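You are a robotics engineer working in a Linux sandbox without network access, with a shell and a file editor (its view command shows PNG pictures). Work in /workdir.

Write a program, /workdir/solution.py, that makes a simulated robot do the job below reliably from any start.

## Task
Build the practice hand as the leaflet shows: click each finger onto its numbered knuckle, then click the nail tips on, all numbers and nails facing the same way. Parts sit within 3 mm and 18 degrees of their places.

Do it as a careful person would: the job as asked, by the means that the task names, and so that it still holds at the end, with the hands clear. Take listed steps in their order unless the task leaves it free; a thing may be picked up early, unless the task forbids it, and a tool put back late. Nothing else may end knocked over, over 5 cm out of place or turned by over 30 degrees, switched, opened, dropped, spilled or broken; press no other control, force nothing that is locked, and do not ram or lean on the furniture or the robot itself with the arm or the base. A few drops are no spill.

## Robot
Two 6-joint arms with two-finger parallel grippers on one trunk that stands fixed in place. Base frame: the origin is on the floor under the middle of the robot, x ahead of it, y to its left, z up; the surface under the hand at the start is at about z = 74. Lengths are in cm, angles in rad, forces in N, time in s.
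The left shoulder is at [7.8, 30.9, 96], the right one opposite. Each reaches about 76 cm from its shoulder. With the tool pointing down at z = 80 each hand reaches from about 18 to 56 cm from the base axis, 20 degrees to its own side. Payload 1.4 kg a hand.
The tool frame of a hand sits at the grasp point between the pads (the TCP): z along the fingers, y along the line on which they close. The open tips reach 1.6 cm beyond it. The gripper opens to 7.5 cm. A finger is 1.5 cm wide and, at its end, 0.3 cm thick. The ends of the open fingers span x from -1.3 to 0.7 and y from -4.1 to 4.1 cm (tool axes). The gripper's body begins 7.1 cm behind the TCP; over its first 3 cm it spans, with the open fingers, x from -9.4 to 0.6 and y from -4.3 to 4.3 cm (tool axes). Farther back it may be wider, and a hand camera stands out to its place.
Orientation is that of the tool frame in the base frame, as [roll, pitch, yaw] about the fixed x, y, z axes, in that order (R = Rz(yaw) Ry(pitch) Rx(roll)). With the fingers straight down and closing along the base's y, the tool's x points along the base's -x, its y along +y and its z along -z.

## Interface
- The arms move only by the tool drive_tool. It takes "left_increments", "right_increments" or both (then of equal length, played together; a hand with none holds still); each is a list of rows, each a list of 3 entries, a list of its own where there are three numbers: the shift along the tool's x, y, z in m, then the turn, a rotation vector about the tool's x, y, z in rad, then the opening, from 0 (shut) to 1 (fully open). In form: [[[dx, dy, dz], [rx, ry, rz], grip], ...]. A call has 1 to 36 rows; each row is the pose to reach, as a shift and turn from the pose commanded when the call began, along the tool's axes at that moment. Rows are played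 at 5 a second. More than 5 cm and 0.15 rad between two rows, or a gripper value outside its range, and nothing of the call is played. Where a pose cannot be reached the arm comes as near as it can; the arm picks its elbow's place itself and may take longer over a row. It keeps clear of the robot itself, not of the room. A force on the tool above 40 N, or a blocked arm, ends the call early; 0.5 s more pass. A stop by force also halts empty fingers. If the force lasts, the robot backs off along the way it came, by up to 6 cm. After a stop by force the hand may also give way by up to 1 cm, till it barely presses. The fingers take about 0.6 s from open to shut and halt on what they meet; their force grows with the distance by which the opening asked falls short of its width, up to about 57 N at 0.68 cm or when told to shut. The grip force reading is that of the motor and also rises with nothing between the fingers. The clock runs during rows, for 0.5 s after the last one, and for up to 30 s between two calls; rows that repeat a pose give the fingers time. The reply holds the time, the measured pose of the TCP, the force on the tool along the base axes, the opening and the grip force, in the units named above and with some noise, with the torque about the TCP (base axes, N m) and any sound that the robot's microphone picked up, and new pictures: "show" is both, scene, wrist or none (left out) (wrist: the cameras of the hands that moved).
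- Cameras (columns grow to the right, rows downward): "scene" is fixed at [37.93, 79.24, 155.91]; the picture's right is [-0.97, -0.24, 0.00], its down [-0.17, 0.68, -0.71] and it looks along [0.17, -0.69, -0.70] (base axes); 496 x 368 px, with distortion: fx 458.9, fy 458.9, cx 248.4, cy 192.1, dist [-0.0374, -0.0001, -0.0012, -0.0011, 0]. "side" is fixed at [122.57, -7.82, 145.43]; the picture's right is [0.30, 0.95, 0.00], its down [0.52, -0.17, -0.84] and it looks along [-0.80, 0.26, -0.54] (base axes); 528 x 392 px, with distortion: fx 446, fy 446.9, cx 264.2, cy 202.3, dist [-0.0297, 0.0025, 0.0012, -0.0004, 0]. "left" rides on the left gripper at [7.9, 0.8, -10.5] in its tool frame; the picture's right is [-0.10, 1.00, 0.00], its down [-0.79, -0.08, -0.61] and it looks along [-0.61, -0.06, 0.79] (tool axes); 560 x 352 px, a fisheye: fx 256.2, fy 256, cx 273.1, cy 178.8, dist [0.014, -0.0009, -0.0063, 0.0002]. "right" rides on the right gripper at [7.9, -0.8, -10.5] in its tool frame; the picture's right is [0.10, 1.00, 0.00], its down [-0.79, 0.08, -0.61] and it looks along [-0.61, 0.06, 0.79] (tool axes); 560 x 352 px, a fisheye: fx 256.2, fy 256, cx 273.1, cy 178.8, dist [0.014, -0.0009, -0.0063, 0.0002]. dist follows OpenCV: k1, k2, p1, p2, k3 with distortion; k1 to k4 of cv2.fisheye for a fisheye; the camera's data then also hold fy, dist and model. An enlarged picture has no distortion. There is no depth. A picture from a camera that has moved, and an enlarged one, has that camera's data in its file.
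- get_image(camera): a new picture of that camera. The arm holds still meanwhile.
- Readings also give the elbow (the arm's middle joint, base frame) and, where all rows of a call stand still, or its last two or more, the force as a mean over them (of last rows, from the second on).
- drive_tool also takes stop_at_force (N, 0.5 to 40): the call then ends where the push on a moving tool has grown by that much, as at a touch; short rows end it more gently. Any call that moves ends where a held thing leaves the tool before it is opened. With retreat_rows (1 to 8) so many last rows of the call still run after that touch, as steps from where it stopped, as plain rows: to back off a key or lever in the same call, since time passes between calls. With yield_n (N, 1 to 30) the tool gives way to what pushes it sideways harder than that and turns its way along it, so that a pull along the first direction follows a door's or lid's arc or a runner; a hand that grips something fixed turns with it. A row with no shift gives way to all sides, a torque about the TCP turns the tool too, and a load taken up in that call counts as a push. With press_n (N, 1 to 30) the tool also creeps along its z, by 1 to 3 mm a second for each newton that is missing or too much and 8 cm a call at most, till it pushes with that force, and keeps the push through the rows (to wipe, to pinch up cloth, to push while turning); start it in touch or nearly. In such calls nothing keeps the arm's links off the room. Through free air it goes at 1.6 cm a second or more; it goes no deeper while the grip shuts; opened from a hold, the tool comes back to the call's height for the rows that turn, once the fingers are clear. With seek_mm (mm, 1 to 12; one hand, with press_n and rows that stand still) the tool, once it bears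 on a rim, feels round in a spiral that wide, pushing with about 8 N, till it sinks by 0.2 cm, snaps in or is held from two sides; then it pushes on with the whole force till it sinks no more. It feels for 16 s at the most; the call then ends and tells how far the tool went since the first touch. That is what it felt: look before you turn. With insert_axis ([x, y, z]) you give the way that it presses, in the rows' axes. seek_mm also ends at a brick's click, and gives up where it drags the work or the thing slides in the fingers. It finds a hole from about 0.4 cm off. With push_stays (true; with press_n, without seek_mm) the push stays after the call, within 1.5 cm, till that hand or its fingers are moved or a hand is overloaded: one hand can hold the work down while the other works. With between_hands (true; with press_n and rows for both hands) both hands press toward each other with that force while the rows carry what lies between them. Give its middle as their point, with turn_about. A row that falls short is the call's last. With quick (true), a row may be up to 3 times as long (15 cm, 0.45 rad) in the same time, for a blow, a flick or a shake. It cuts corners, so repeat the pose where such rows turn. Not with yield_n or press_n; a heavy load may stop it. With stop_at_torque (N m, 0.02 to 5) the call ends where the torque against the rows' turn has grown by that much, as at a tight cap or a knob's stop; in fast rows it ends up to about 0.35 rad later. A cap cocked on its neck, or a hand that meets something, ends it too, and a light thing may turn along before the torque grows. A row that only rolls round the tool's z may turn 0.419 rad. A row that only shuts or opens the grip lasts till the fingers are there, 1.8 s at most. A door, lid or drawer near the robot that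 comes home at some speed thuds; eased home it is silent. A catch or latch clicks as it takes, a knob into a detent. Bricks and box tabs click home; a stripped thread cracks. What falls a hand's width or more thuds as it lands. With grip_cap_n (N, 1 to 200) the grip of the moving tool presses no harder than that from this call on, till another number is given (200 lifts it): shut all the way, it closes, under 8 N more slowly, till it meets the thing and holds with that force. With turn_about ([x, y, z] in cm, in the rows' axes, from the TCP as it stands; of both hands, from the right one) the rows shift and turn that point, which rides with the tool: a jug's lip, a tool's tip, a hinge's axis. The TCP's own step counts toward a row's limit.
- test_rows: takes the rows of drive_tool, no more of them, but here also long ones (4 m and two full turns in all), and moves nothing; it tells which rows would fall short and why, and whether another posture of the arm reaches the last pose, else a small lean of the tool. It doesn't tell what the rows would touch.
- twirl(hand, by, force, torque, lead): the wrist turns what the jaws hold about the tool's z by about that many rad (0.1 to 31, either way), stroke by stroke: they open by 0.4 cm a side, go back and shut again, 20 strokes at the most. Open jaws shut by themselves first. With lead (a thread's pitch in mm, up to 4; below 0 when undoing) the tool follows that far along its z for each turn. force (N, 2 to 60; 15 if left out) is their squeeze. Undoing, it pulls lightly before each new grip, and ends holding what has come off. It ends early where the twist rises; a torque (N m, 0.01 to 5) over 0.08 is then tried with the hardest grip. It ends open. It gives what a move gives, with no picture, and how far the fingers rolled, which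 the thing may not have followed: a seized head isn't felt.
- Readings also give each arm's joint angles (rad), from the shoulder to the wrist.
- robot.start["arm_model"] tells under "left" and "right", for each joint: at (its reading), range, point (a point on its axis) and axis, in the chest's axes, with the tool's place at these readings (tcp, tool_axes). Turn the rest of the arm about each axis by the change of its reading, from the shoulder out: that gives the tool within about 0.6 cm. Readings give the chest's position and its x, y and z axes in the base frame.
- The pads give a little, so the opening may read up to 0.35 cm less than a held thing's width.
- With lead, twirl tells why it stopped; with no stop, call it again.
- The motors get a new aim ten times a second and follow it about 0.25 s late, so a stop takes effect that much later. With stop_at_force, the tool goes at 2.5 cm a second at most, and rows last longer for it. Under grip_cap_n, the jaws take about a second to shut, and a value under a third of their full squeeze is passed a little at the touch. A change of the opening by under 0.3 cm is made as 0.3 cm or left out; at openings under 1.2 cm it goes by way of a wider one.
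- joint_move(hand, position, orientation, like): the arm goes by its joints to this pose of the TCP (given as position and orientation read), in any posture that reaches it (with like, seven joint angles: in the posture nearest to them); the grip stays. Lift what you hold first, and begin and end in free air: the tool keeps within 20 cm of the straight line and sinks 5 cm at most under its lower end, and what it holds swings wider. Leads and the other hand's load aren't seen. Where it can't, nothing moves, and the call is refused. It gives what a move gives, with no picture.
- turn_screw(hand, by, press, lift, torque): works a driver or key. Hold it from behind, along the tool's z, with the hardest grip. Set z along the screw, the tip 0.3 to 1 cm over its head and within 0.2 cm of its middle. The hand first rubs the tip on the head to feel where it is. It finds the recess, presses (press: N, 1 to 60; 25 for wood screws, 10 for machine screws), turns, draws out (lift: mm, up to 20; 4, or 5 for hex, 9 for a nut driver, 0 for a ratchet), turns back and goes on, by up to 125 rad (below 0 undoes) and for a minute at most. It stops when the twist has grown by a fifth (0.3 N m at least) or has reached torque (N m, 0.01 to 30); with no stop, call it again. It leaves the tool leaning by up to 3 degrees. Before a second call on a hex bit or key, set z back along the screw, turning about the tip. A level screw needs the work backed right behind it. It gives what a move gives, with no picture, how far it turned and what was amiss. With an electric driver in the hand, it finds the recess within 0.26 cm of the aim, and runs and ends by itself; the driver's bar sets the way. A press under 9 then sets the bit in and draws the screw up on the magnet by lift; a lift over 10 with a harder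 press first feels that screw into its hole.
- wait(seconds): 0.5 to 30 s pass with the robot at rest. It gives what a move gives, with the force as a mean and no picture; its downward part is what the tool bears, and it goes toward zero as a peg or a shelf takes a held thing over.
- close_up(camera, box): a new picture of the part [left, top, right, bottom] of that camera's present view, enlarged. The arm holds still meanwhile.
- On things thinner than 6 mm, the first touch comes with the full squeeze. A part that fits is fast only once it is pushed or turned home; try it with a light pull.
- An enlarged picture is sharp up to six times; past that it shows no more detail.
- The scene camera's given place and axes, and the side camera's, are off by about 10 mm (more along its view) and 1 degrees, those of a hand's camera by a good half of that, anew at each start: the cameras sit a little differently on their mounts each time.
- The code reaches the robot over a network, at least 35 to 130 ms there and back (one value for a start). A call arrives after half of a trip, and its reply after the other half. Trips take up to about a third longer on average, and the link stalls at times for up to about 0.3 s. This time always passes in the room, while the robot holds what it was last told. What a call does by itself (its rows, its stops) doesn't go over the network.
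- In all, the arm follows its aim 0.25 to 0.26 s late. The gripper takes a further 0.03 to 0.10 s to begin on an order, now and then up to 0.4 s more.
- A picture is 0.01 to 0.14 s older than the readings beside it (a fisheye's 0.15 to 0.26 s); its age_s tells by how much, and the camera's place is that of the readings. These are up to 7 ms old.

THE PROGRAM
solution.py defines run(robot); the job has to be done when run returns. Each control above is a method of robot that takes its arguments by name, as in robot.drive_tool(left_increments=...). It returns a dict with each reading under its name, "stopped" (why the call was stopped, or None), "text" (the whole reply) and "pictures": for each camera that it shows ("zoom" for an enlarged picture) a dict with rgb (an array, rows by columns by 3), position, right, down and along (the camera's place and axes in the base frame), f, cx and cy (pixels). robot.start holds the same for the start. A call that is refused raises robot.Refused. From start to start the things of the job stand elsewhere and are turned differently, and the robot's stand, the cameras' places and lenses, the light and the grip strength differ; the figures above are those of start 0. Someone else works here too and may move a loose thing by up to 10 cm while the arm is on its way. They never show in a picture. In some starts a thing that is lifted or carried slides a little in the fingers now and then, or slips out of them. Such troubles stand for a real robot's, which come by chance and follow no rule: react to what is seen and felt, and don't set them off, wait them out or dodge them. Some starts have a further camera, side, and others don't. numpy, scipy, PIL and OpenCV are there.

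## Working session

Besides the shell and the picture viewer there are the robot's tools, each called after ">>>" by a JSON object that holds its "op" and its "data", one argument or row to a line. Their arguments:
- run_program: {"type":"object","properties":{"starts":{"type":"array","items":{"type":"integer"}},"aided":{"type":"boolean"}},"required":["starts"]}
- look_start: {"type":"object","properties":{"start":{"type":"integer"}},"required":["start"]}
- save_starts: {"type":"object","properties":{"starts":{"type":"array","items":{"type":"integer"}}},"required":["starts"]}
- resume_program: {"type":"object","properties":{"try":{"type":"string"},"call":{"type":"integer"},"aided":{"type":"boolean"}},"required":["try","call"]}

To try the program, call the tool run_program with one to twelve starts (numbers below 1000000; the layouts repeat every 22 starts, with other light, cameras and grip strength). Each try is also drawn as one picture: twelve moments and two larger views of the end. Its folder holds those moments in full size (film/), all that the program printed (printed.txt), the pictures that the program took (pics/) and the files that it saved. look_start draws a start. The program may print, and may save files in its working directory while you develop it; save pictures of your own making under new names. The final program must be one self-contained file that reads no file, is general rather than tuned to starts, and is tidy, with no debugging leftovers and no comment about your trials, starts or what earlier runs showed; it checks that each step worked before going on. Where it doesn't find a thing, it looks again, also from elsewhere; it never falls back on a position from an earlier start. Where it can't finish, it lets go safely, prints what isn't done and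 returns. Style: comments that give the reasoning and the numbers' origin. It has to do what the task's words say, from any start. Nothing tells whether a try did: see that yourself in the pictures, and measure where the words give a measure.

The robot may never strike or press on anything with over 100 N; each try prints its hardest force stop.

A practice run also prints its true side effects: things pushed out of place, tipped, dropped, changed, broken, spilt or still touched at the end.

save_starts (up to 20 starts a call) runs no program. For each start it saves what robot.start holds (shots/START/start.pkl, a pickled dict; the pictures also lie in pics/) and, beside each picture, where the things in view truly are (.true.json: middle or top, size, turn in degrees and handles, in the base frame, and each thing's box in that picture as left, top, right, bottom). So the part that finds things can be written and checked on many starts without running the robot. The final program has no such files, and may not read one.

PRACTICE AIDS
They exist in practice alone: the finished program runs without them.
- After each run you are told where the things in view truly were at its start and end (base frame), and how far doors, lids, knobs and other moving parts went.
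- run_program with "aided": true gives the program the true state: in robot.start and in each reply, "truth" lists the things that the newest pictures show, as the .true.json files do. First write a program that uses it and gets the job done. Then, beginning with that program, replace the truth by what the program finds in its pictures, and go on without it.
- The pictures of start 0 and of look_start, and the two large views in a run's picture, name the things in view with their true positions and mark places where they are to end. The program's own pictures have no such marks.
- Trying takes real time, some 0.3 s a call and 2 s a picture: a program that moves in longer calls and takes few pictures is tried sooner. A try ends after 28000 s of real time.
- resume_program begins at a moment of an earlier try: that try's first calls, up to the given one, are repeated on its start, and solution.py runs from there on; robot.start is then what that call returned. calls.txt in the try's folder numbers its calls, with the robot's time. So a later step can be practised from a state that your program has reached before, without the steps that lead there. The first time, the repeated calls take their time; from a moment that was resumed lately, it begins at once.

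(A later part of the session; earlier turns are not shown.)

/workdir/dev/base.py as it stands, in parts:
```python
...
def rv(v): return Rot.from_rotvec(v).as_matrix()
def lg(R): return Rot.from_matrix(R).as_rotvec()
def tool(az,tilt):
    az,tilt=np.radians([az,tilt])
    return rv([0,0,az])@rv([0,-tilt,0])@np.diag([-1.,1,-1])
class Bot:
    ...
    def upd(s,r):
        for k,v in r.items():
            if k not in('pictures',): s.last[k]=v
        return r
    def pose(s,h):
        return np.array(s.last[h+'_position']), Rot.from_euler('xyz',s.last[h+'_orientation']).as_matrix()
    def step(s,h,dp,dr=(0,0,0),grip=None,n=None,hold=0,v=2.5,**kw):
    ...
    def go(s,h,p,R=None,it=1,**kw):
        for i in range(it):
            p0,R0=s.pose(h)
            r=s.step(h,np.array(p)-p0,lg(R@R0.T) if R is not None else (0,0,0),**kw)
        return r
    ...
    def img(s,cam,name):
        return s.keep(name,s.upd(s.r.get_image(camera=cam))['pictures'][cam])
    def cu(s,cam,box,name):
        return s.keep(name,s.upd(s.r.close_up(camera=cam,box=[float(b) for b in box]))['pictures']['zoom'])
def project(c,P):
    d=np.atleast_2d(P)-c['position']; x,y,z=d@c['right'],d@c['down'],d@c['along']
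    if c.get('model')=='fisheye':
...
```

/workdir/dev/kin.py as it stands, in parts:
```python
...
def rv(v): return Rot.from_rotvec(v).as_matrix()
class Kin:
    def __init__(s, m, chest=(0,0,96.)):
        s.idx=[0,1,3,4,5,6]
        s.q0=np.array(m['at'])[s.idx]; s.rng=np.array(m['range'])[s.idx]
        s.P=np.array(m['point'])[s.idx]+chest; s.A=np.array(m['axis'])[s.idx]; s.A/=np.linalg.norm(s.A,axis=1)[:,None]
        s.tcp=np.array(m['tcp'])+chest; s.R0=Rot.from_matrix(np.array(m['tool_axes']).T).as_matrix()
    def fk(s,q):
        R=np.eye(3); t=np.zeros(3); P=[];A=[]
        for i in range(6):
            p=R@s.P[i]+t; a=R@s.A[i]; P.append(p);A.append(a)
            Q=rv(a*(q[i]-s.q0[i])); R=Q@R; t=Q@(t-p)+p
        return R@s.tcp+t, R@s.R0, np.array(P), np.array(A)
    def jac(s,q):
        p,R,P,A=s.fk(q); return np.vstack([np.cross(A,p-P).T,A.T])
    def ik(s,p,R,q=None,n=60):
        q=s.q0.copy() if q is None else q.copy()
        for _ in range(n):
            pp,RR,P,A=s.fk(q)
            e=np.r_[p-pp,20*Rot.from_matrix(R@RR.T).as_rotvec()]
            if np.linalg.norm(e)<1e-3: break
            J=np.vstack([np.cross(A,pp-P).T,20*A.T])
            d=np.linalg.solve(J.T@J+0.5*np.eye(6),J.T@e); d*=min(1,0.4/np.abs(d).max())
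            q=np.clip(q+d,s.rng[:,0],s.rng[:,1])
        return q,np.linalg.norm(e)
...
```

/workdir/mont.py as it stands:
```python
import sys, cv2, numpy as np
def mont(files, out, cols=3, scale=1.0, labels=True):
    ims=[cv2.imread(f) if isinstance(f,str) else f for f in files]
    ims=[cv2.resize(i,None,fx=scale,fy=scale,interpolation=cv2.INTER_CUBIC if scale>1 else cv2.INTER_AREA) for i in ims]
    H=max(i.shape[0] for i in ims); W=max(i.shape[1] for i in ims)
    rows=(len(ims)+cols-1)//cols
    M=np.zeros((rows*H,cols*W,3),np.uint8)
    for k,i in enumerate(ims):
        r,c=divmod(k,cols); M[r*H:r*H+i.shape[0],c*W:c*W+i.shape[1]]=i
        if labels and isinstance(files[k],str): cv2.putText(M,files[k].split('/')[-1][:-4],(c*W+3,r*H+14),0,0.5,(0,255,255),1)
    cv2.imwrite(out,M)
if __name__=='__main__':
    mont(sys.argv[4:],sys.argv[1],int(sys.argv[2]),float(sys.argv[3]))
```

View /workdir/pics/a.png

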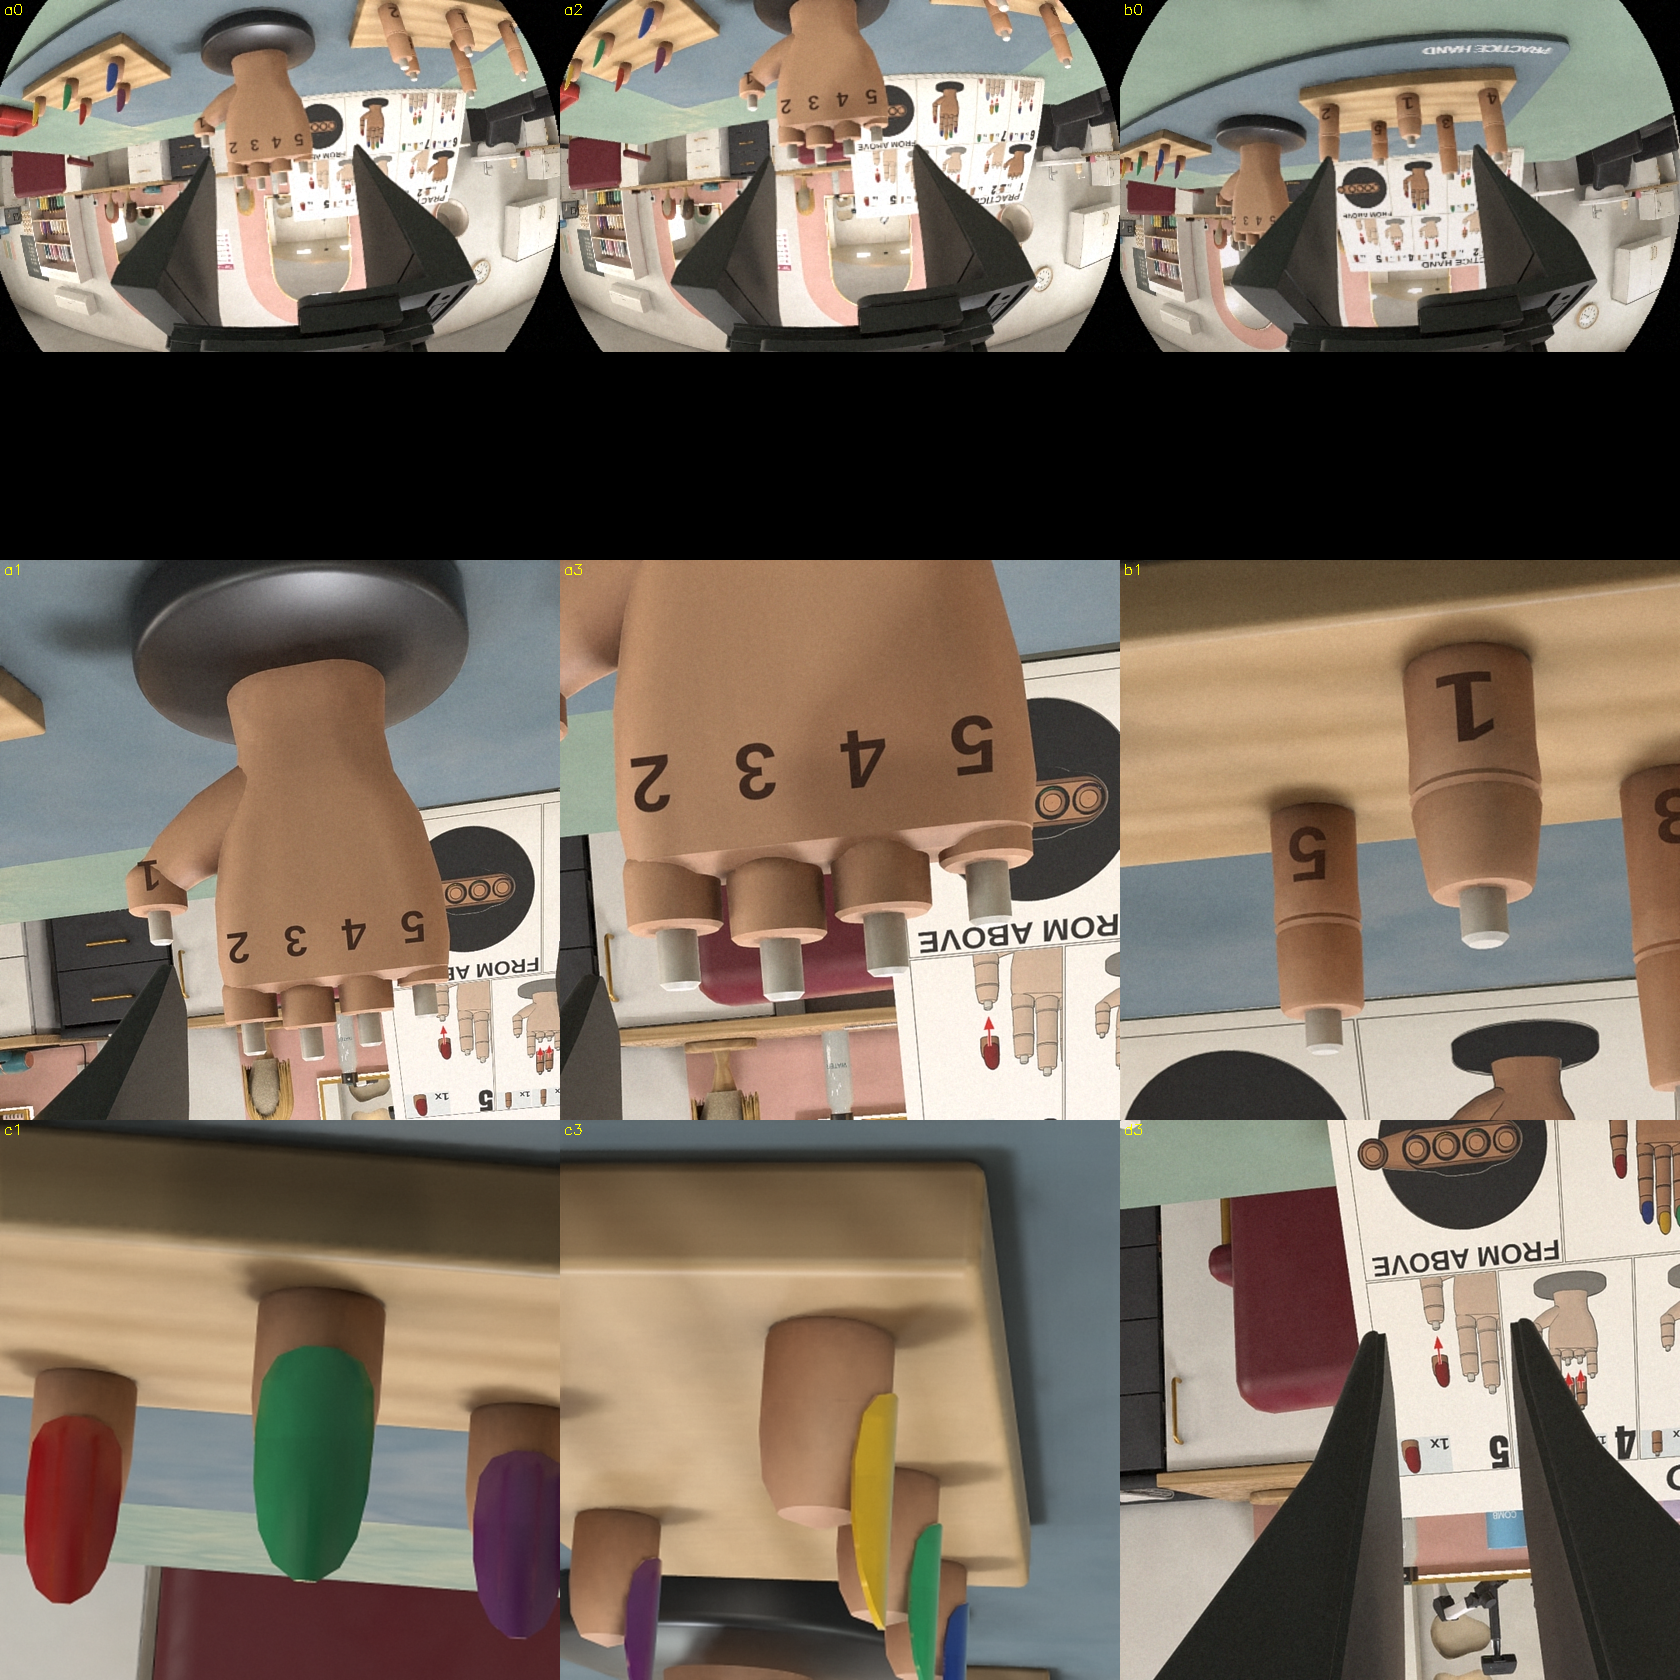

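View /workdir/pics/b.png

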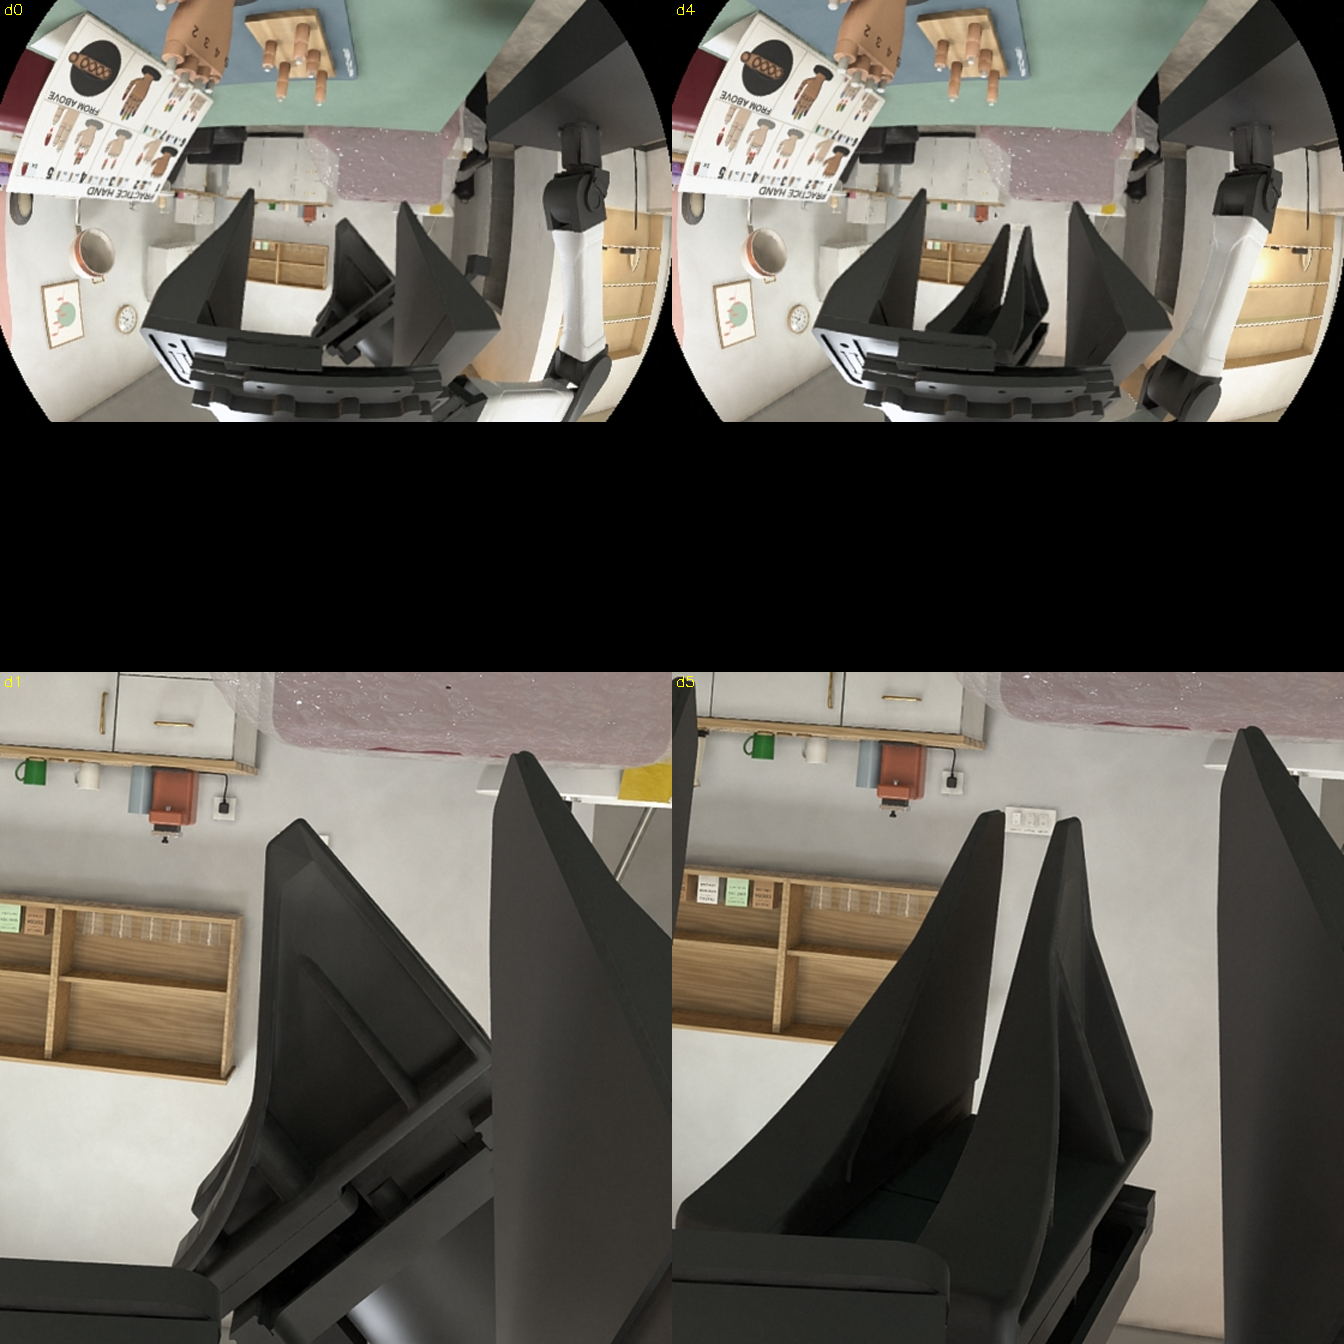

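```bash
cd /workdir; cat > dev/ba0.py <<'EOF'
import sys; sys.path.insert(0,'/workdir/dev')
from base import *
import json
from scipy.optimize import least_squares
def cam(n):
    c=json.load(open(f'/workdir/runs/003_start3/pics/{n:03d}_zoom.json'))
    return {k:np.array(v) if isinstance(v,list) else v for k,v in c.items()}
def refine(n,uv):
    im=cv2.imread(f'/workdir/runs/003_start3/pics/{n:03d}_zoom.png').astype(float)
    x,y=map(int,uv); w=im[y-16:y+17,x-16:x+17,0]; m=w>w.max()-22
    yy,xx=np.nonzero(m); return np.array([xx.mean()+x-16,yy.mean()+y-16])
F=np.array([[-6.3,12,82.0],[-.7,15.5,81.0],[-6.3,19,80.6],[-.7,22.5,83.0],[-6.3,26,82.5]])
obsF={7:[(413,157),(291,96),(286,237),(153,167),(147,313)],11:[(93,127),(204,209),(225,102),(345,143),(359,40)]}
obsK={6:[(399,94),(332,103),(281,130),(230,162),(180,197)],9:[(110,171),(171,94),(219,73),(268,62),(315,57)]}
obsF={n:[refine(n,u) for u in v] for n,v in obsF.items()}; obsK={n:[refine(n,u) for u in v] for n,v in obsK.items()}
Rk=rv([0,0,np.radians(1)]); o=np.array([52.0,14.95,0])
def res(x):
    r=[]; K=np.c_[np.zeros(5),x[12:17],x[17:22]]
    for j,(nf,nk) in enumerate([(7,6),(11,9)]):
        d=x[6*j:6*j+6]; r+=list(d[:3]/1*.5)+list(d[3:]/.02*.5)
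        for n,P,ob in ((nf,F,obsF[nf]),(nk,K,obsK[nk])):
            c=cam(n); c['position']=c['position']+d[:3]
            for a in('right','down','along'): c[a]=rv(d[3:])@c[a]
            r+=list((project(c,P@Rk.T+o)-ob).ravel())
    r.append((K[2,2]-90.3)*100)
    return np.array(r)
s=least_squares(res,np.r_[np.zeros(12),-6.4,-3.3,-1.1,1.1,3.3,86,90,90.3,90,89]); print(s.x, s.fun.round(1))
for n in 'a0 a1 a2 a3 b1 c1 c3 d1 d3 d5'.split():
    c=pickle.load(open(f'/workdir/runs/004_start3/{n}.pkl','rb')); print(n,{k:v for k,v in c.items() if k!='state'})
EOF
python3 dev/ba0.py
```

```text
[ 1.035  0.473 -1.117  0.002  0.007  0.012 -3.207  0.741  1.606  0.002 -0.023  0.017 -6.199 -3.032 -0.912  1.243  3.317 85.167 89.956 90.301 90.132 89.323] [ 0.5  0.2 -0.6  0.1  0.2  0.3  1.4 -0.3  0.5 -1.2  0.2  0.3 -0.6 -0.3 -0.5  0.9 -0.4  0.7 -0.1  0.1  0.1  0.3 -0.3 -0.2 -0.1 -0.4 -1.6  0.4  0.8  0.  -0.6  0.4 -0.3 -3.9 -0.4 -0.5  6.   5.   2.3
  0.4 -6.5 -1.6 -0.9 -0.3 -0.2 -0.   0.1  0.6 -0.2  0.1  0.2  0.2  0.1]
a0 {'position': array([26.64, 17.05, 89.49]), 'right': array([0.061, 0.994, 0.09 ]), 'down': array([-0.021, -0.089,  0.996]), 'along': array([ 0.998, -0.063,  0.015]), 'f': 256.2, 'cx': 273.1, 'cy': 178.8, 'fy': 256.0, 'dist': array([ 0.014, -0.001, -0.006,  0.   ]), 'model': 'fisheye', 'age_s': 0.233}
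a1 {'position': array([26.63, 17.03, 89.48]), 'right': array([0.061, 0.994, 0.09 ]), 'down': array([-0.021, -0.089,  0.996]), 'along': array([ 0.998, -0.062,  0.015]), 'f': 674.3, 'cx': 339.9, 'cy': 465.3, 'age_s': 0.227}
a2 {'position': array([32.67, 16.32, 91.78]), 'right': array([0.056, 0.996, 0.07 ]), 'down': array([-0.019, -0.069,  0.997]), 'along': array([ 0.998, -0.057,  0.015]), 'f': 256.2, 'cx': 273.1, 'cy': 178.8, 'fy': 256.0, 'dist': array([ 0.014, -0.001, -0.006,  0.   ]), 'model': 'fisheye', 'age_s': 0.228}
a3 {'position': array([32.67, 16.32, 91.78]), 'right': array([0.056, 0.996, 0.07 ]), 'down': array([-0.019, -0.07 ,  0.997]), 'along': array([ 0.998, -0.057,  0.015]), 'f': 921.9, 'cx': 269.3, 'cy': 497.8, 'age_s': 0.235}
b1 {'position': array([24.44, 34.42, 86.09]), 'right': array([0.061, 0.995, 0.078]), 'down': array([ 0.135, -0.086,  0.987]), 'along': array([ 0.989, -0.05 , -0.14 ]), 'f': 1350.3, 'cx': 272.3, 'cy': 548.9, 'age_s': 0.228}
c1 {'position': array([25.68, -6.29, 82.51]), 'right': array([-0.071,  0.994, -0.083]), 'down': array([0.131, 0.092, 0.987]), 'along': array([ 0.989,  0.059, -0.137]), 'f': 1746.4, 'cx': 276.3, 'cy': 427.4, 'age_s': 0.222}
c3 {'position': array([ 43.83, -31.83,  83.35]), 'right': array([-0.991,  0.104, -0.08 ]), 'down': array([-0.065,  0.141,  0.988]), 'along': array([ 0.114,  0.985, -0.133]), 'f': 1732.7, 'cx': 262.7, 'cy': 516.0, 'age_s': 0.226}
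d1 {'position': array([ 36.39,  -5.68, 100.79]), 'right': array([-0.99 ,  0.113, -0.088]), 'down': array([-0.089, -0.008,  0.996]), 'along': array([0.112, 0.994, 0.018]), 'f': 930.4, 'cx': 197.9, 'cy': 107.3, 'age_s': 0.24}
d3 {'position': array([ 24.77,  24.94, 104.37]), 'right': array([0.081, 0.995, 0.067]), 'down': array([ 0.118, -0.076,  0.99 ]), 'along': array([ 0.99 , -0.072, -0.123]), 'f': 968.7, 'cx': 292.8, 'cy': 316.5, 'age_s': 0.206}
d5 {'position': array([ 36.4 ,  -5.66, 100.81]), 'right': array([-0.99 ,  0.113, -0.089]), 'down': array([-0.09 , -0.009,  0.996]), 'along': array([0.111, 0.994, 0.019]), 'f': 929.6, 'cx': 244.8, 'cy': 86.6, 'age_s': 0.227}
```

```bash
cd /workdir; cat > dev/e2.py <<'EOF'
def run(robot):
    b=Bot(robot)
    O=np.array([52.0,14.95,0]); Rk=rv([0,0,np.radians(1)])
    W=lambda p: Rk@np.array(p,float)+O
    def box(c,P,h): 
        u=project(c,P)[0]; return [u[0]-h,u[1]-h,u[0]+h,u[1]+h]
    def view(h,name,p,az,t,at,hw):
        b.go(h,W(p),tool(az,t)); b.step(h,[0,0,0])
        c=b.img(h,name+'w')
        for i,(a,w) in enumerate(zip(at,hw)): b.cu(h,box(c,W(a),w),name+'z%d'%i)
    b.go('left',W([-10,10,98]),tool(-45,48))
    b.go('left',W([0,0,95]),tool(-45,48),it=2)
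    for ax in range(3):
        for sgn,n in((1,6),(-1,10),(1,4)):
            out=[]
            for i in range(n):
                p0,R0=b.pose('left'); d=np.zeros(3); d[ax]=0.1*sgn
                r=b.step('left',d); p1,R1=b.pose('left'); out.append(np.round((p1-p0)*10,1).tolist())
            print(ax,sgn,out,r['left_force'])
    view('left','s0',[0,0,94],-45,48,[[0,-1,87],[0,0,89]],[90,55])
    view('left','s1',[-3,0,93],0,45,[[0,-1,87],[0,0,89]],[90,55])
    view('left','s2',[-6,0,87],0,45,[[0,-1,84],[0,-5,84]],[90,40])
    view('left','s3',[-2,0,94],-20,25,[[0,-1,85],[0,0,89]],[90,45])
    view('left','s4',[-6,0,94],30,40,[[0,-1,85],[0,0,89]],[90,45])
    b.go('left',W([-10,19,94]),tool(0,45))
    view('left','f0',[-11,12,82],0,45,[[-6.3,12,79],[-.7,15.5,79]],[48,35])
    view('left','f1',[-11,19,82],0,45,[[-6.3,19,78.5],[-.7,22.5,79.5]],[45,40])
    view('left','f2',[-11,26,82],0,45,[[-6.3,26,79.3],[-4,19,79]],[52,100])
    view('left','f3',[-9,23,86],-35,35,[[-4,19,79]],[90])
    b.go('left',W([-12,10,98]),tool(-45,48))
    b.go('left',W([-12,-5,92]),tool(-45,48))
    view('left','n0',[-8.5,-11,81],-45,48,[[-6.3,-13,78],[-4,-18,78]],[40,90])
    view('left','n1',[-10,-20,81],-20,50,[[-6.3,-20,78],[-4,-20,78]],[40,100])
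    b.go('left',W([-12,-5,98]),tool(-45,48))
    b.go('left',W([0,0,97]),tool(-45,48),grip=0.22)
    view('right','r0',[-10,-10,92],45,50,[[0,0,92],[0,0,89]],[60,35])
    view('right','r1',[-8,-12,98],60,30,[[0,0,92],[0,0,89]],[60,35])
    view('right','r2',[-14,-8,98],30,60,[[-8,8,98]],[70])
    b.cu('scene',[130,100,330,280],'sc'); b.cu('side',[130,140,330,320],'si')
    for i,g in enumerate([1,0.6,0.3,0]):
        r=b.go('left',W([-5,8,100]),tool(0,45),grip=g,hold=3); b.cu('left',[180,80,380,280],'j%d'%i); print(r['left_gripper_width'])
EOF
cat dev/base.py dev/e2.py > solution.py
```

```text
(no output)
```

>>> {"op": "run_program", "data": {
  "starts": [3]
}}

```text
start 3: the program crashed; ended at 52 s after 67 calls; force stops 0; side effects: none; picture: runs/005_start3/film.png
truly, at the start (base frame, cm): practice hand stand middle [52.0, 14.2, 82.5], turned -89.0 degrees; practice thumb middle [45.4, 33.8, 78.4], turned -89.0 degrees; red nail tip middle [51.6, -8.6, 78.0], turned -89.0 degrees; practice index finger middle [45.5, 26.8, 79.1], turned -89.0 degrees; blue nail tip middle [45.9, 1.8, 78.0], turned -89.0 degrees; practice middle finger middle [50.9, 37.4, 79.6], turned -89.0 degrees; yellow nail tip middle [46.1, -12.2, 78.0], turned -89.0 degrees; practice ring finger middle [45.2, 40.8, 79.3], turned -89.0 degrees; green nail tip middle [46.0, -5.2, 78.0], turned -89.0 degrees; practice little finger middle [51.0, 30.4, 78.6], turned -89.0 degrees; purple nail tip middle [51.5, -1.6, 78.0], turned -89.0 degrees; nail peg block middle [48.8, -5.1, 75.8], turned -89.0 degrees; scrap tray middle [48.5, -27.5, 75.2], turned -90.0 degrees; finger peg block middle [48.2, 33.9, 76.0], turned -89.0 degrees
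truly, at the end (base frame, cm): practice hand stand middle [52.0, 14.2, 82.5], turned -89.0 degrees; practice thumb middle [45.4, 33.8, 78.4], turned -89.0 degrees; red nail tip middle [51.6, -8.6, 78.0], turned -89.0 degrees; practice index finger middle [45.5, 26.8, 79.1], turned -89.0 degrees; blue nail tip middle [45.9, 1.8, 78.0], turned -89.0 degrees; practice middle finger middle [50.9, 37.4, 79.6], turned -89.0 degrees; yellow nail tip middle [46.1, -12.2, 78.0], turned -89.0 degrees; practice ring finger middle [45.2, 40.8, 79.3], turned -89.0 degrees; green nail tip middle [46.0, -5.2, 78.0], turned -89.0 degrees; practice little finger middle [51.0, 30.4, 78.6], turned -89.0 degrees; purple nail tip middle [51.5, -1.6, 78.0], turned -89.0 degrees; practice hand board middle [57.0, 15.0, 74.4], turned -89.0 degrees; finger peg block middle [48.2, 33.9, 76.0], turned -89.0 degrees; nail peg block middle [48.8, -5.1, 75.8], turned -89.0 degrees; scrap tray middle [48.5, -27.5, 75.2], turned -90.0 degrees; practice hand leaflet middle [85.0, 36.0, 87.3], turned -90.0 degrees
0 1 [[0.6, -0.2, 0.8], [1.7, -0.5, 1.3], [0.8, -0.7, 0.3], [0.8, -0.1, 0.4], [1.2, 0.4, 0.1], [-0.2, -0.5, 0.3]] [-4.2, 0.8, -1.2]
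0 -1 [[0.0, -0.2, 0.1], [-0.1, 0.0, 0.0], [0.0, 0.0, 0.1], [0.0, 0.0, 0.1], [-0.3, -0.2, -0.2], [-1.8, 0.3, -2.4], [-1.4, 0.3, -2.6], [-0.3, 0.0, -0.5], [-1.2, 0.0, -1.2], [-1.9, -0.8, -1.0]] [4.3, 0.2, 0.5]
0 1 [[0.1, 0.0, -0.3], [0.0, 0.1, 0.0], [0.0, 0.0, 0.1], [0.1, 0.0, 0.0]] [-0.6, 0.6, -1.1]
1 1 [[0.0, -0.2, 0.2], [0.4, 1.7, -0.4], [0.4, 0.5, 0.3], [0.2, 0.4, 0.1], [0.4, 1.1, 0.1], [0.0, -0.1, 0.1]] [-0.8, -0.4, -0.9]
1 -1 [[-0.1, -0.3, 0.1], [0.1, 0.3, 0.1], [-0.2, -1.1, 0.1], [-0.1, -0.4, 0.1], [-0.3, -0.2, -0.1], [-0.3, -0.8, -0.2], [-0.1, -0.3, 0.2], [-0.1, -0.7, -0.2], [-0.2, -1.4, 0.2], [-0.3, -0.7, 0.1]] [-2.1, 0.9, -1.7]
1 1 [[0.1, 0.0, 0.0], [0.1, 0.2, 0.3], [0.0, 0.0, -0.2], [0.6, 1.5, -0.1]] [-1.4, 0.1, -1.6]
2 1 [[0.1, 0.1, 0.3], [0.4, -0.2, 0.7], [-0.2, -0.4, 0.1], [-0.4, -0.2, 0.2], [-0.1, 0.5, 0.3], [0.4, 0.1, 1.1]] [-1.0, -0.4, -1.0]
2 -1 [[0.1, 0.0, 0.1], [0.0, 0.0, -0.1], [0.1, 0.2, 0.0], [-0.1, -0.5, 0.0], [0.1, 0.4, -0.1], [0.2, 0.2, 0.1], [0.4, -0.8, 0.1], [0.1, 0.5, 0.1], [1.1, 0.0, 0.4], [0.1, -0.4, 0.1]] [2.0, -0.4, 0.5]
2 1 [[0.1, 0.4, 0.0], [-0.3, -0.7, 0.2], [0.1, 0.1, -0.1], [0.0, 0.0, 0.1]] [-0.1, 0.1, 0.6]
Traceback (most recent call last):
  File "solution.py", line 71, in run
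    view('left','s0',[0,0,94],-45,48,[[0,-1,87],[0,0,89]],[90,55])
    ~~~~^^^^^^^^^^^^^^^^^^^^^^^^^^^^^^^^^^^^^^^^^^^^^^^^^^^^^^^^^^
  File "solution.py", line 61, in view
    for i,(a,w) in enumerate(zip(at,hw)): b.cu(h,box(c,W(a),w),name+'z%d'%i)
                                          ~~~~^^^^^^^^^^^^^^^^^^^^^^^^^^^^^^
  File "solution.py", line 39, in cu
    return s.keep(name,s.upd(s.r.close_up(camera=cam,box=[float(b) for b in box]))['pictures']['zoom'])
                             ~~~~~~~~~~~~^^^^^^^^^^^^^^^^^^^^^^^^^^^^^^^^^^^^^^^^
Refused: -23.110365673568793 is not a number from 0 to 352
```

```bash
cd /workdir; python3 - <<'EOF'
s=open('dev/base.py').read()
s=s.replace("""    def cu(s,cam,box,name):
""","""    def cu(s,cam,box,name):
        H,Wd=s.r.start['pictures'][cam]['rgb'].shape[:2]; box=np.array(box,float)
        box[[0,2]]+=max(0,-box[0])-max(0,box[2]-Wd); box[[1,3]]+=max(0,-box[1])-max(0,box[3]-H); box=np.clip(box,0,[Wd,H,Wd,H])
""")
k=open('dev/kin.py').read()
s+=k[k.index('class Kin'):k.index('def tool')]
open('dev/base.py','w').write(s)
e=open('dev/e2.py').read()
a=e.index("    for ax in range(3)"); z=e.index("    view('left','s0'")
e=e[:a]+"""    K=Kin(robot.start['arm_model']['left'])
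    q0,_=K.ik(*b.pose('left')); pc,Rc=K.fk(q0)[:2]; log=[]
    for j,st in enumerate([0.003,0.004,0.004,0.012,0.012,0.012]):
        for k in list(range(1,7))+list(range(5,-7,-1))+list(range(-5,1)):
            q=q0.copy(); q[j]+=st*k; p,R=K.fk(q)[:2]
            r=b.upd(robot.drive_tool(left_increments=[[list(Rc.T@(p-pc)/100),list(lg(Rc.T@R)),1.]])); pc,Rc=p,R
            log.append((j,q,K.ik(*b.pose('left'),q0)[0],np.array(r['left_joint angles'])[K.idx],r['left_force'],r['time']))
    pickle.dump(log,open('jl.pkl','wb'))
"""+e[z:]
open('dev/e2.py','w').write(e)
EOF
cat dev/base.py dev/e2.py > solution.py
```

```text
(no output)
```

>>> {"op": "run_program", "data": {
  "starts": [3]
}}

```text
start 3: the program ran to its end; ended at 168 s after 230 calls; force stops 0; side effects: none; picture: runs/006_start3/film.png
truly, at the start (base frame, cm): practice hand stand middle [52.0, 14.2, 82.5], turned -89.0 degrees; practice thumb middle [45.4, 33.8, 78.4], turned -89.0 degrees; red nail tip middle [51.6, -8.6, 78.0], turned -89.0 degrees; practice index finger middle [45.5, 26.8, 79.1], turned -89.0 degrees; blue nail tip middle [45.9, 1.8, 78.0], turned -89.0 degrees; practice middle finger middle [50.9, 37.4, 79.6], turned -89.0 degrees; yellow nail tip middle [46.1, -12.2, 78.0], turned -89.0 degrees; practice ring finger middle [45.2, 40.8, 79.3], turned -89.0 degrees; green nail tip middle [46.0, -5.2, 78.0], turned -89.0 degrees; practice little finger middle [51.0, 30.4, 78.6], turned -89.0 degrees; purple nail tip middle [51.5, -1.6, 78.0], turned -89.0 degrees; nail peg block middle [48.8, -5.1, 75.8], turned -89.0 degrees; scrap tray middle [48.5, -27.5, 75.2], turned -90.0 degrees; finger peg block middle [48.2, 33.9, 76.0], turned -89.0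 degrees
truly, at the end (base frame, cm): practice hand stand middle [52.0, 14.2, 82.5], turned -89.0 degrees; practice thumb middle [45.4, 33.8, 78.4], turned -89.0 degrees; red nail tip middle [51.6, -8.6, 78.0], turned -89.0 degrees; practice index finger middle [45.5, 26.8, 79.1], turned -89.0 degrees; blue nail tip middle [45.8, 1.8, 78.0], turned -89.0 degrees; practice middle finger middle [50.9, 37.4, 79.6], turned -89.0 degrees; yellow nail tip middle [46.1, -12.2, 78.0], turned -89.0 degrees; practice ring finger middle [45.2, 40.8, 79.3], turned -89.0 degrees; green nail tip middle [46.0, -5.2, 78.0], turned -89.0 degrees; practice little finger middle [51.0, 30.4, 78.6], turned -89.0 degrees; purple nail tip middle [51.5, -1.6, 78.0], turned -89.0 degrees; finger peg block middle [48.2, 33.9, 76.0], turned -89.0 degrees; nail peg block middle [48.8, -5.1, 75.8], turned -89.0 degrees; practice hand board middle [57.0, 15.0, 74.4], turned -89.0 degrees; scrap tray middle [48.5, -27.5, 75.2], turned -90.0 degrees; practice hand leaflet middle [85.0, 36.0, 87.3], turned -90.0 degrees
7.48
4.48
2.27
0.0
```

```bash
cd /workdir/runs/006_start3; python3 - <<'EOF'
import pickle, numpy as np
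try:
    import matplotlib; matplotlib.use('Agg'); import matplotlib.pyplot as plt
    print('mpl ok')
except Exception as e: print(e)
L=pickle.load(open('jl.pkl','rb')); np.set_printoptions(precision=1,suppress=True,linewidth=220)
q0=L[0][1].copy(); q0[0]-=0.003
for j in range(6):
    A=[l for l in L if l[0]==j]
    print(j,'cmd ',np.array([(l[1][j]-q0[j])*1000 for l in A]))
    print(j,'ik  ',np.array([(l[2][j]-q0[j])*1000 for l in A]))
    print(j,'read',np.array([(l[3][j]-q0[j])*1000 for l in A]))
print(L[1][5]-L[0][5])
EOF
python3 ../../mont.py /workdir/pics/a.png 3 1 s0w.png s0z0.png s0z1.png n0w.png n0z0.png n0z1.png r0z0.png r1z0.png r2z0.png
```

```text
No module named 'matplotlib'
0 cmd  [  3.   6.   9.  12.  15.  18.  15.  12.   9.   6.   3.   0.  -3.  -6.  -9. -12. -15. -18. -15. -12.  -9.  -6.  -3.   0.]
0 ik   [ 1.7  5.1  9.2 11.8 16.3 19.3 18.3 17.1 15.5 13.8 13.2 10.7  8.1  6.6  4.5  1.5 -2.7 -8.1 -7.3 -3.1 -3.6 -2.1 -1.4  0.5]
0 read [ 1.1  5.1 10.1 12.1 17.1 19.1 19.1 17.1 15.1 13.1 13.1 12.1  8.1  6.1  5.1  1.1 -3.9 -8.9 -7.9 -3.9 -3.9 -1.9 -1.9 -0.9]
1 cmd  [  4.   8.  12.  16.  20.  24.  20.  16.  12.   8.   4.   0.  -4.  -8. -12. -16. -20. -24. -20. -16. -12.  -8.  -4.   0.]
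1 ik   [ 2.6  3.3  7.8  8.9 13.1 13.5 13.  12.9 12.6 13.1 14.1 12.9 11.6 12.1 10.5 10.4  6.9  2.3  2.2  3.5  3.7  3.4  3.5  3.9]
1 read [ 3.6  3.6  8.6  8.6 11.6 11.6 13.6 13.6 13.6 13.6 11.6 11.6 11.6 11.6 10.6 10.6  6.6  3.6  3.6  3.6  3.6  3.6  3.6  4.6]
2 cmd  [  4.   8.  12.  16.  20.  24.  20.  16.  12.   8.   4.   0.  -4.  -8. -12. -16. -20. -24. -20. -16. -12.  -8.  -4.   0.]
2 ik   [-11.5  -9.9  -1.1  -0.2   1.    2.5   1.7   0.1  -0.   -4.   -7.4 -12.9 -11.  -19.7 -20.1 -20.1 -23.1 -29.3 -27.4 -28.  -25.6 -27.2 -21.3 -18.1]
2 read [-10.4 -10.4  -0.4  -0.4   1.6   1.6   1.6   1.6   1.6  -5.4 -10.4 -10.4 -10.4 -19.4 -19.4 -19.4 -23.4 -28.4 -28.4 -28.4 -28.4 -28.4 -19.4 -17.4]
3 cmd  [ 12.  24.  36.  48.  60.  72.  60.  48.  36.  24.  12.   0. -12. -24. -36. -48. -60. -72. -60. -48. -36. -24. -12.   0.]
3 ik   [  9.1  20.5  37.7  42.4  52.5  65.4  68.7  64.8  63.7  43.8  34.3  23.6   7.7  -5.4 -22.  -21.6 -45.9 -46.9 -44.7 -42.1 -34.9 -22.9  -4.    1.7]
3 read [  9.5  23.5  39.5  39.5  53.5  63.5  68.5  63.5  63.5  44.5  35.5  25.5   7.5  -4.5 -20.5 -21.5 -44.5 -44.5 -44.5 -44.5 -34.5 -25.5  -4.5   2.5]
4 cmd  [ 12.  24.  36.  48.  60.  72.  60.  48.  36.  24.  12.   0. -12. -24. -36. -48. -60. -72. -60. -48. -36. -24. -12.   0.]
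4 ik   [ 18.   24.7  35.6  44.7  59.2  68.5  69.4  59.6  51.   35.7  28.4  12.6   4.4 -11.3 -16.1 -31.7 -47.6 -56.5 -56.7 -50.8 -37.5 -27.4  -7.6  -0.3]
4 read [ 17.9  24.9  34.9  45.9  59.9  67.9  67.9  59.9  50.9  34.9  27.9  13.9   4.9 -12.1 -16.1 -33.1 -47.1 -56.1 -56.1 -49.1 -36.1 -28.1  -7.1  -2.1]
5 cmd  [ 12.  24.  36.  48.  60.  72.  60.  48.  36.  24.  12.   0. -12. -24. -36. -48. -60. -72. -60. -48. -36. -24. -12.   0.]
5 ik   [  8.5  21.1  32.8  41.5  55.3  66.3  65.2  61.7  49.8  39.4  28.   16.2   1.1  -8.7 -22.9 -33.2 -42.6 -59.  -59.9 -52.5 -33.1 -28.8  -9.8   0.7]
5 read [  8.4  22.4  32.4  43.4  55.4  65.4  65.4  60.4  50.4  39.4  27.4  17.4   3.4  -9.6 -21.6 -33.6 -42.6 -57.6 -59.6 -52.6 -33.6 -28.6 -10.6  -0.6]
0.7000000000000002
```

View /workdir/pics/a.png

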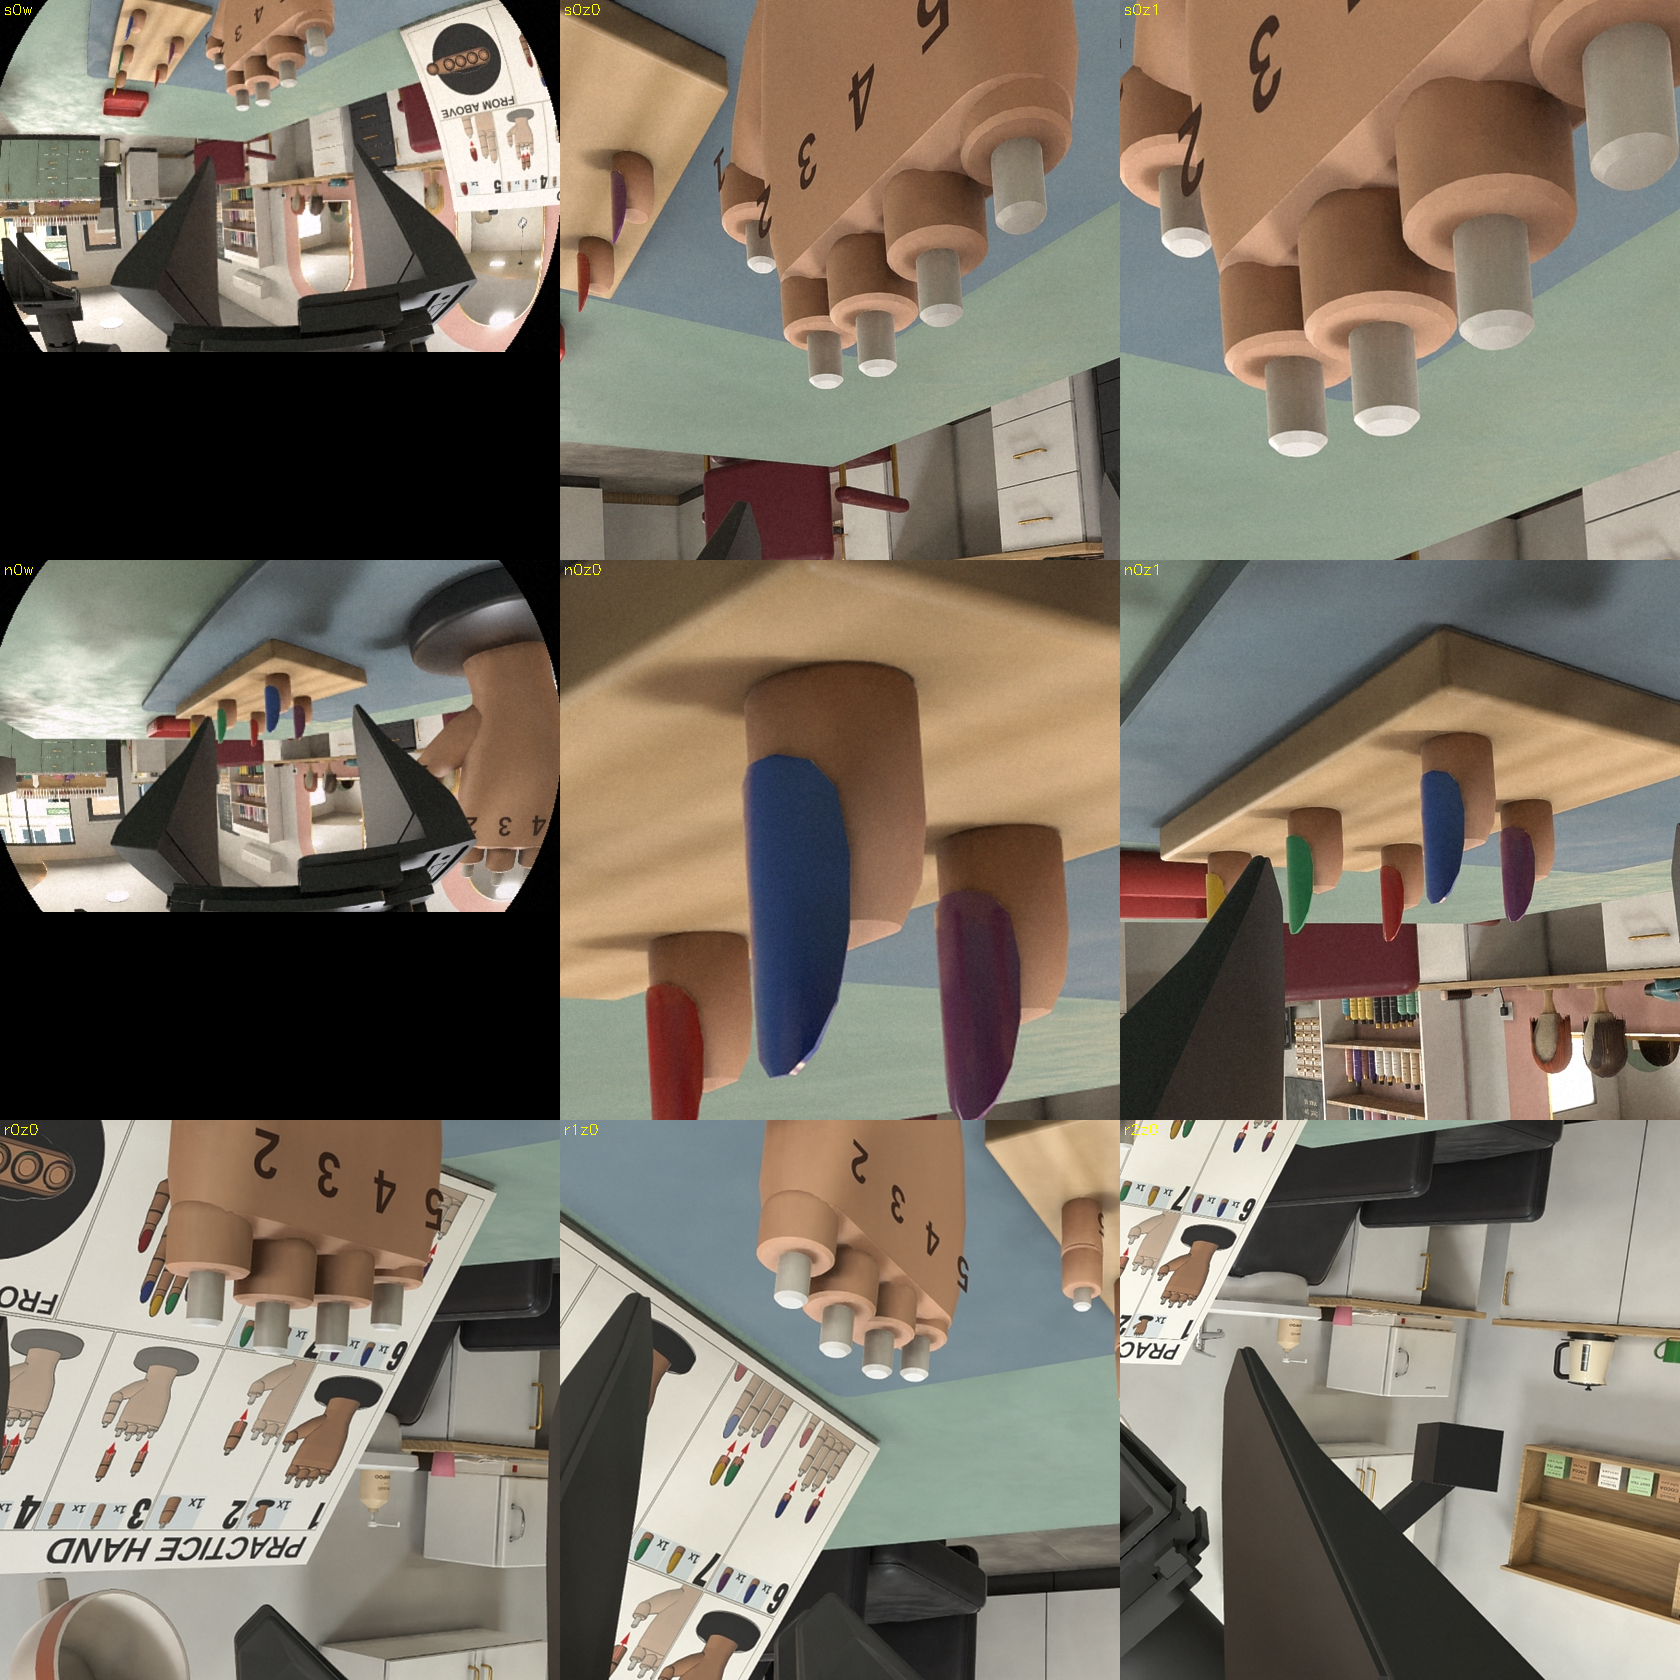

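```bash
cd /workdir; python3 - <<'EOF'
import pickle, numpy as np, cv2
ims=[]
for i in range(0,40):
    s=pickle.load(open(f'shots/{i}/start.pkl','rb'))
    p=s['pictures']['left']; r=p['rgb'][120:320,0:320].copy()
    cv2.putText(r,str(i),(290,20),0,0.6,(255,255,0),2); ims.append(r)
    if i<8: print(p['rgb'].shape,p['f'],p['cx'],p['cy'],p['dist'])
M=np.vstack([np.hstack(ims[k*5:k*5+5]) for k in range(8)])
cv2.imwrite('pics/a.png',M[:,:,::-1])
EOF
```

```text
(352, 560, 3) 256.2 273.1 178.8 [ 0.014  -0.0009 -0.0063  0.0002]
(352, 560, 3) 256.2 273.1 178.8 [ 0.014  -0.0009 -0.0063  0.0002]
(352, 560, 3) 256.2 273.1 178.8 [ 0.014  -0.0009 -0.0063  0.0002]
(352, 560, 3) 256.2 273.1 178.8 [ 0.014  -0.0009 -0.0063  0.0002]
(352, 560, 3) 256.2 273.1 178.8 [ 0.014  -0.0009 -0.0063  0.0002]
(352, 560, 3) 256.2 273.1 178.8 [ 0.014  -0.0009 -0.0063  0.0002]
(352, 560, 3) 256.2 273.1 178.8 [ 0.014  -0.0009 -0.0063  0.0002]
(352, 560, 3) 256.2 273.1 178.8 [ 0.014  -0.0009 -0.0063  0.0002]
```

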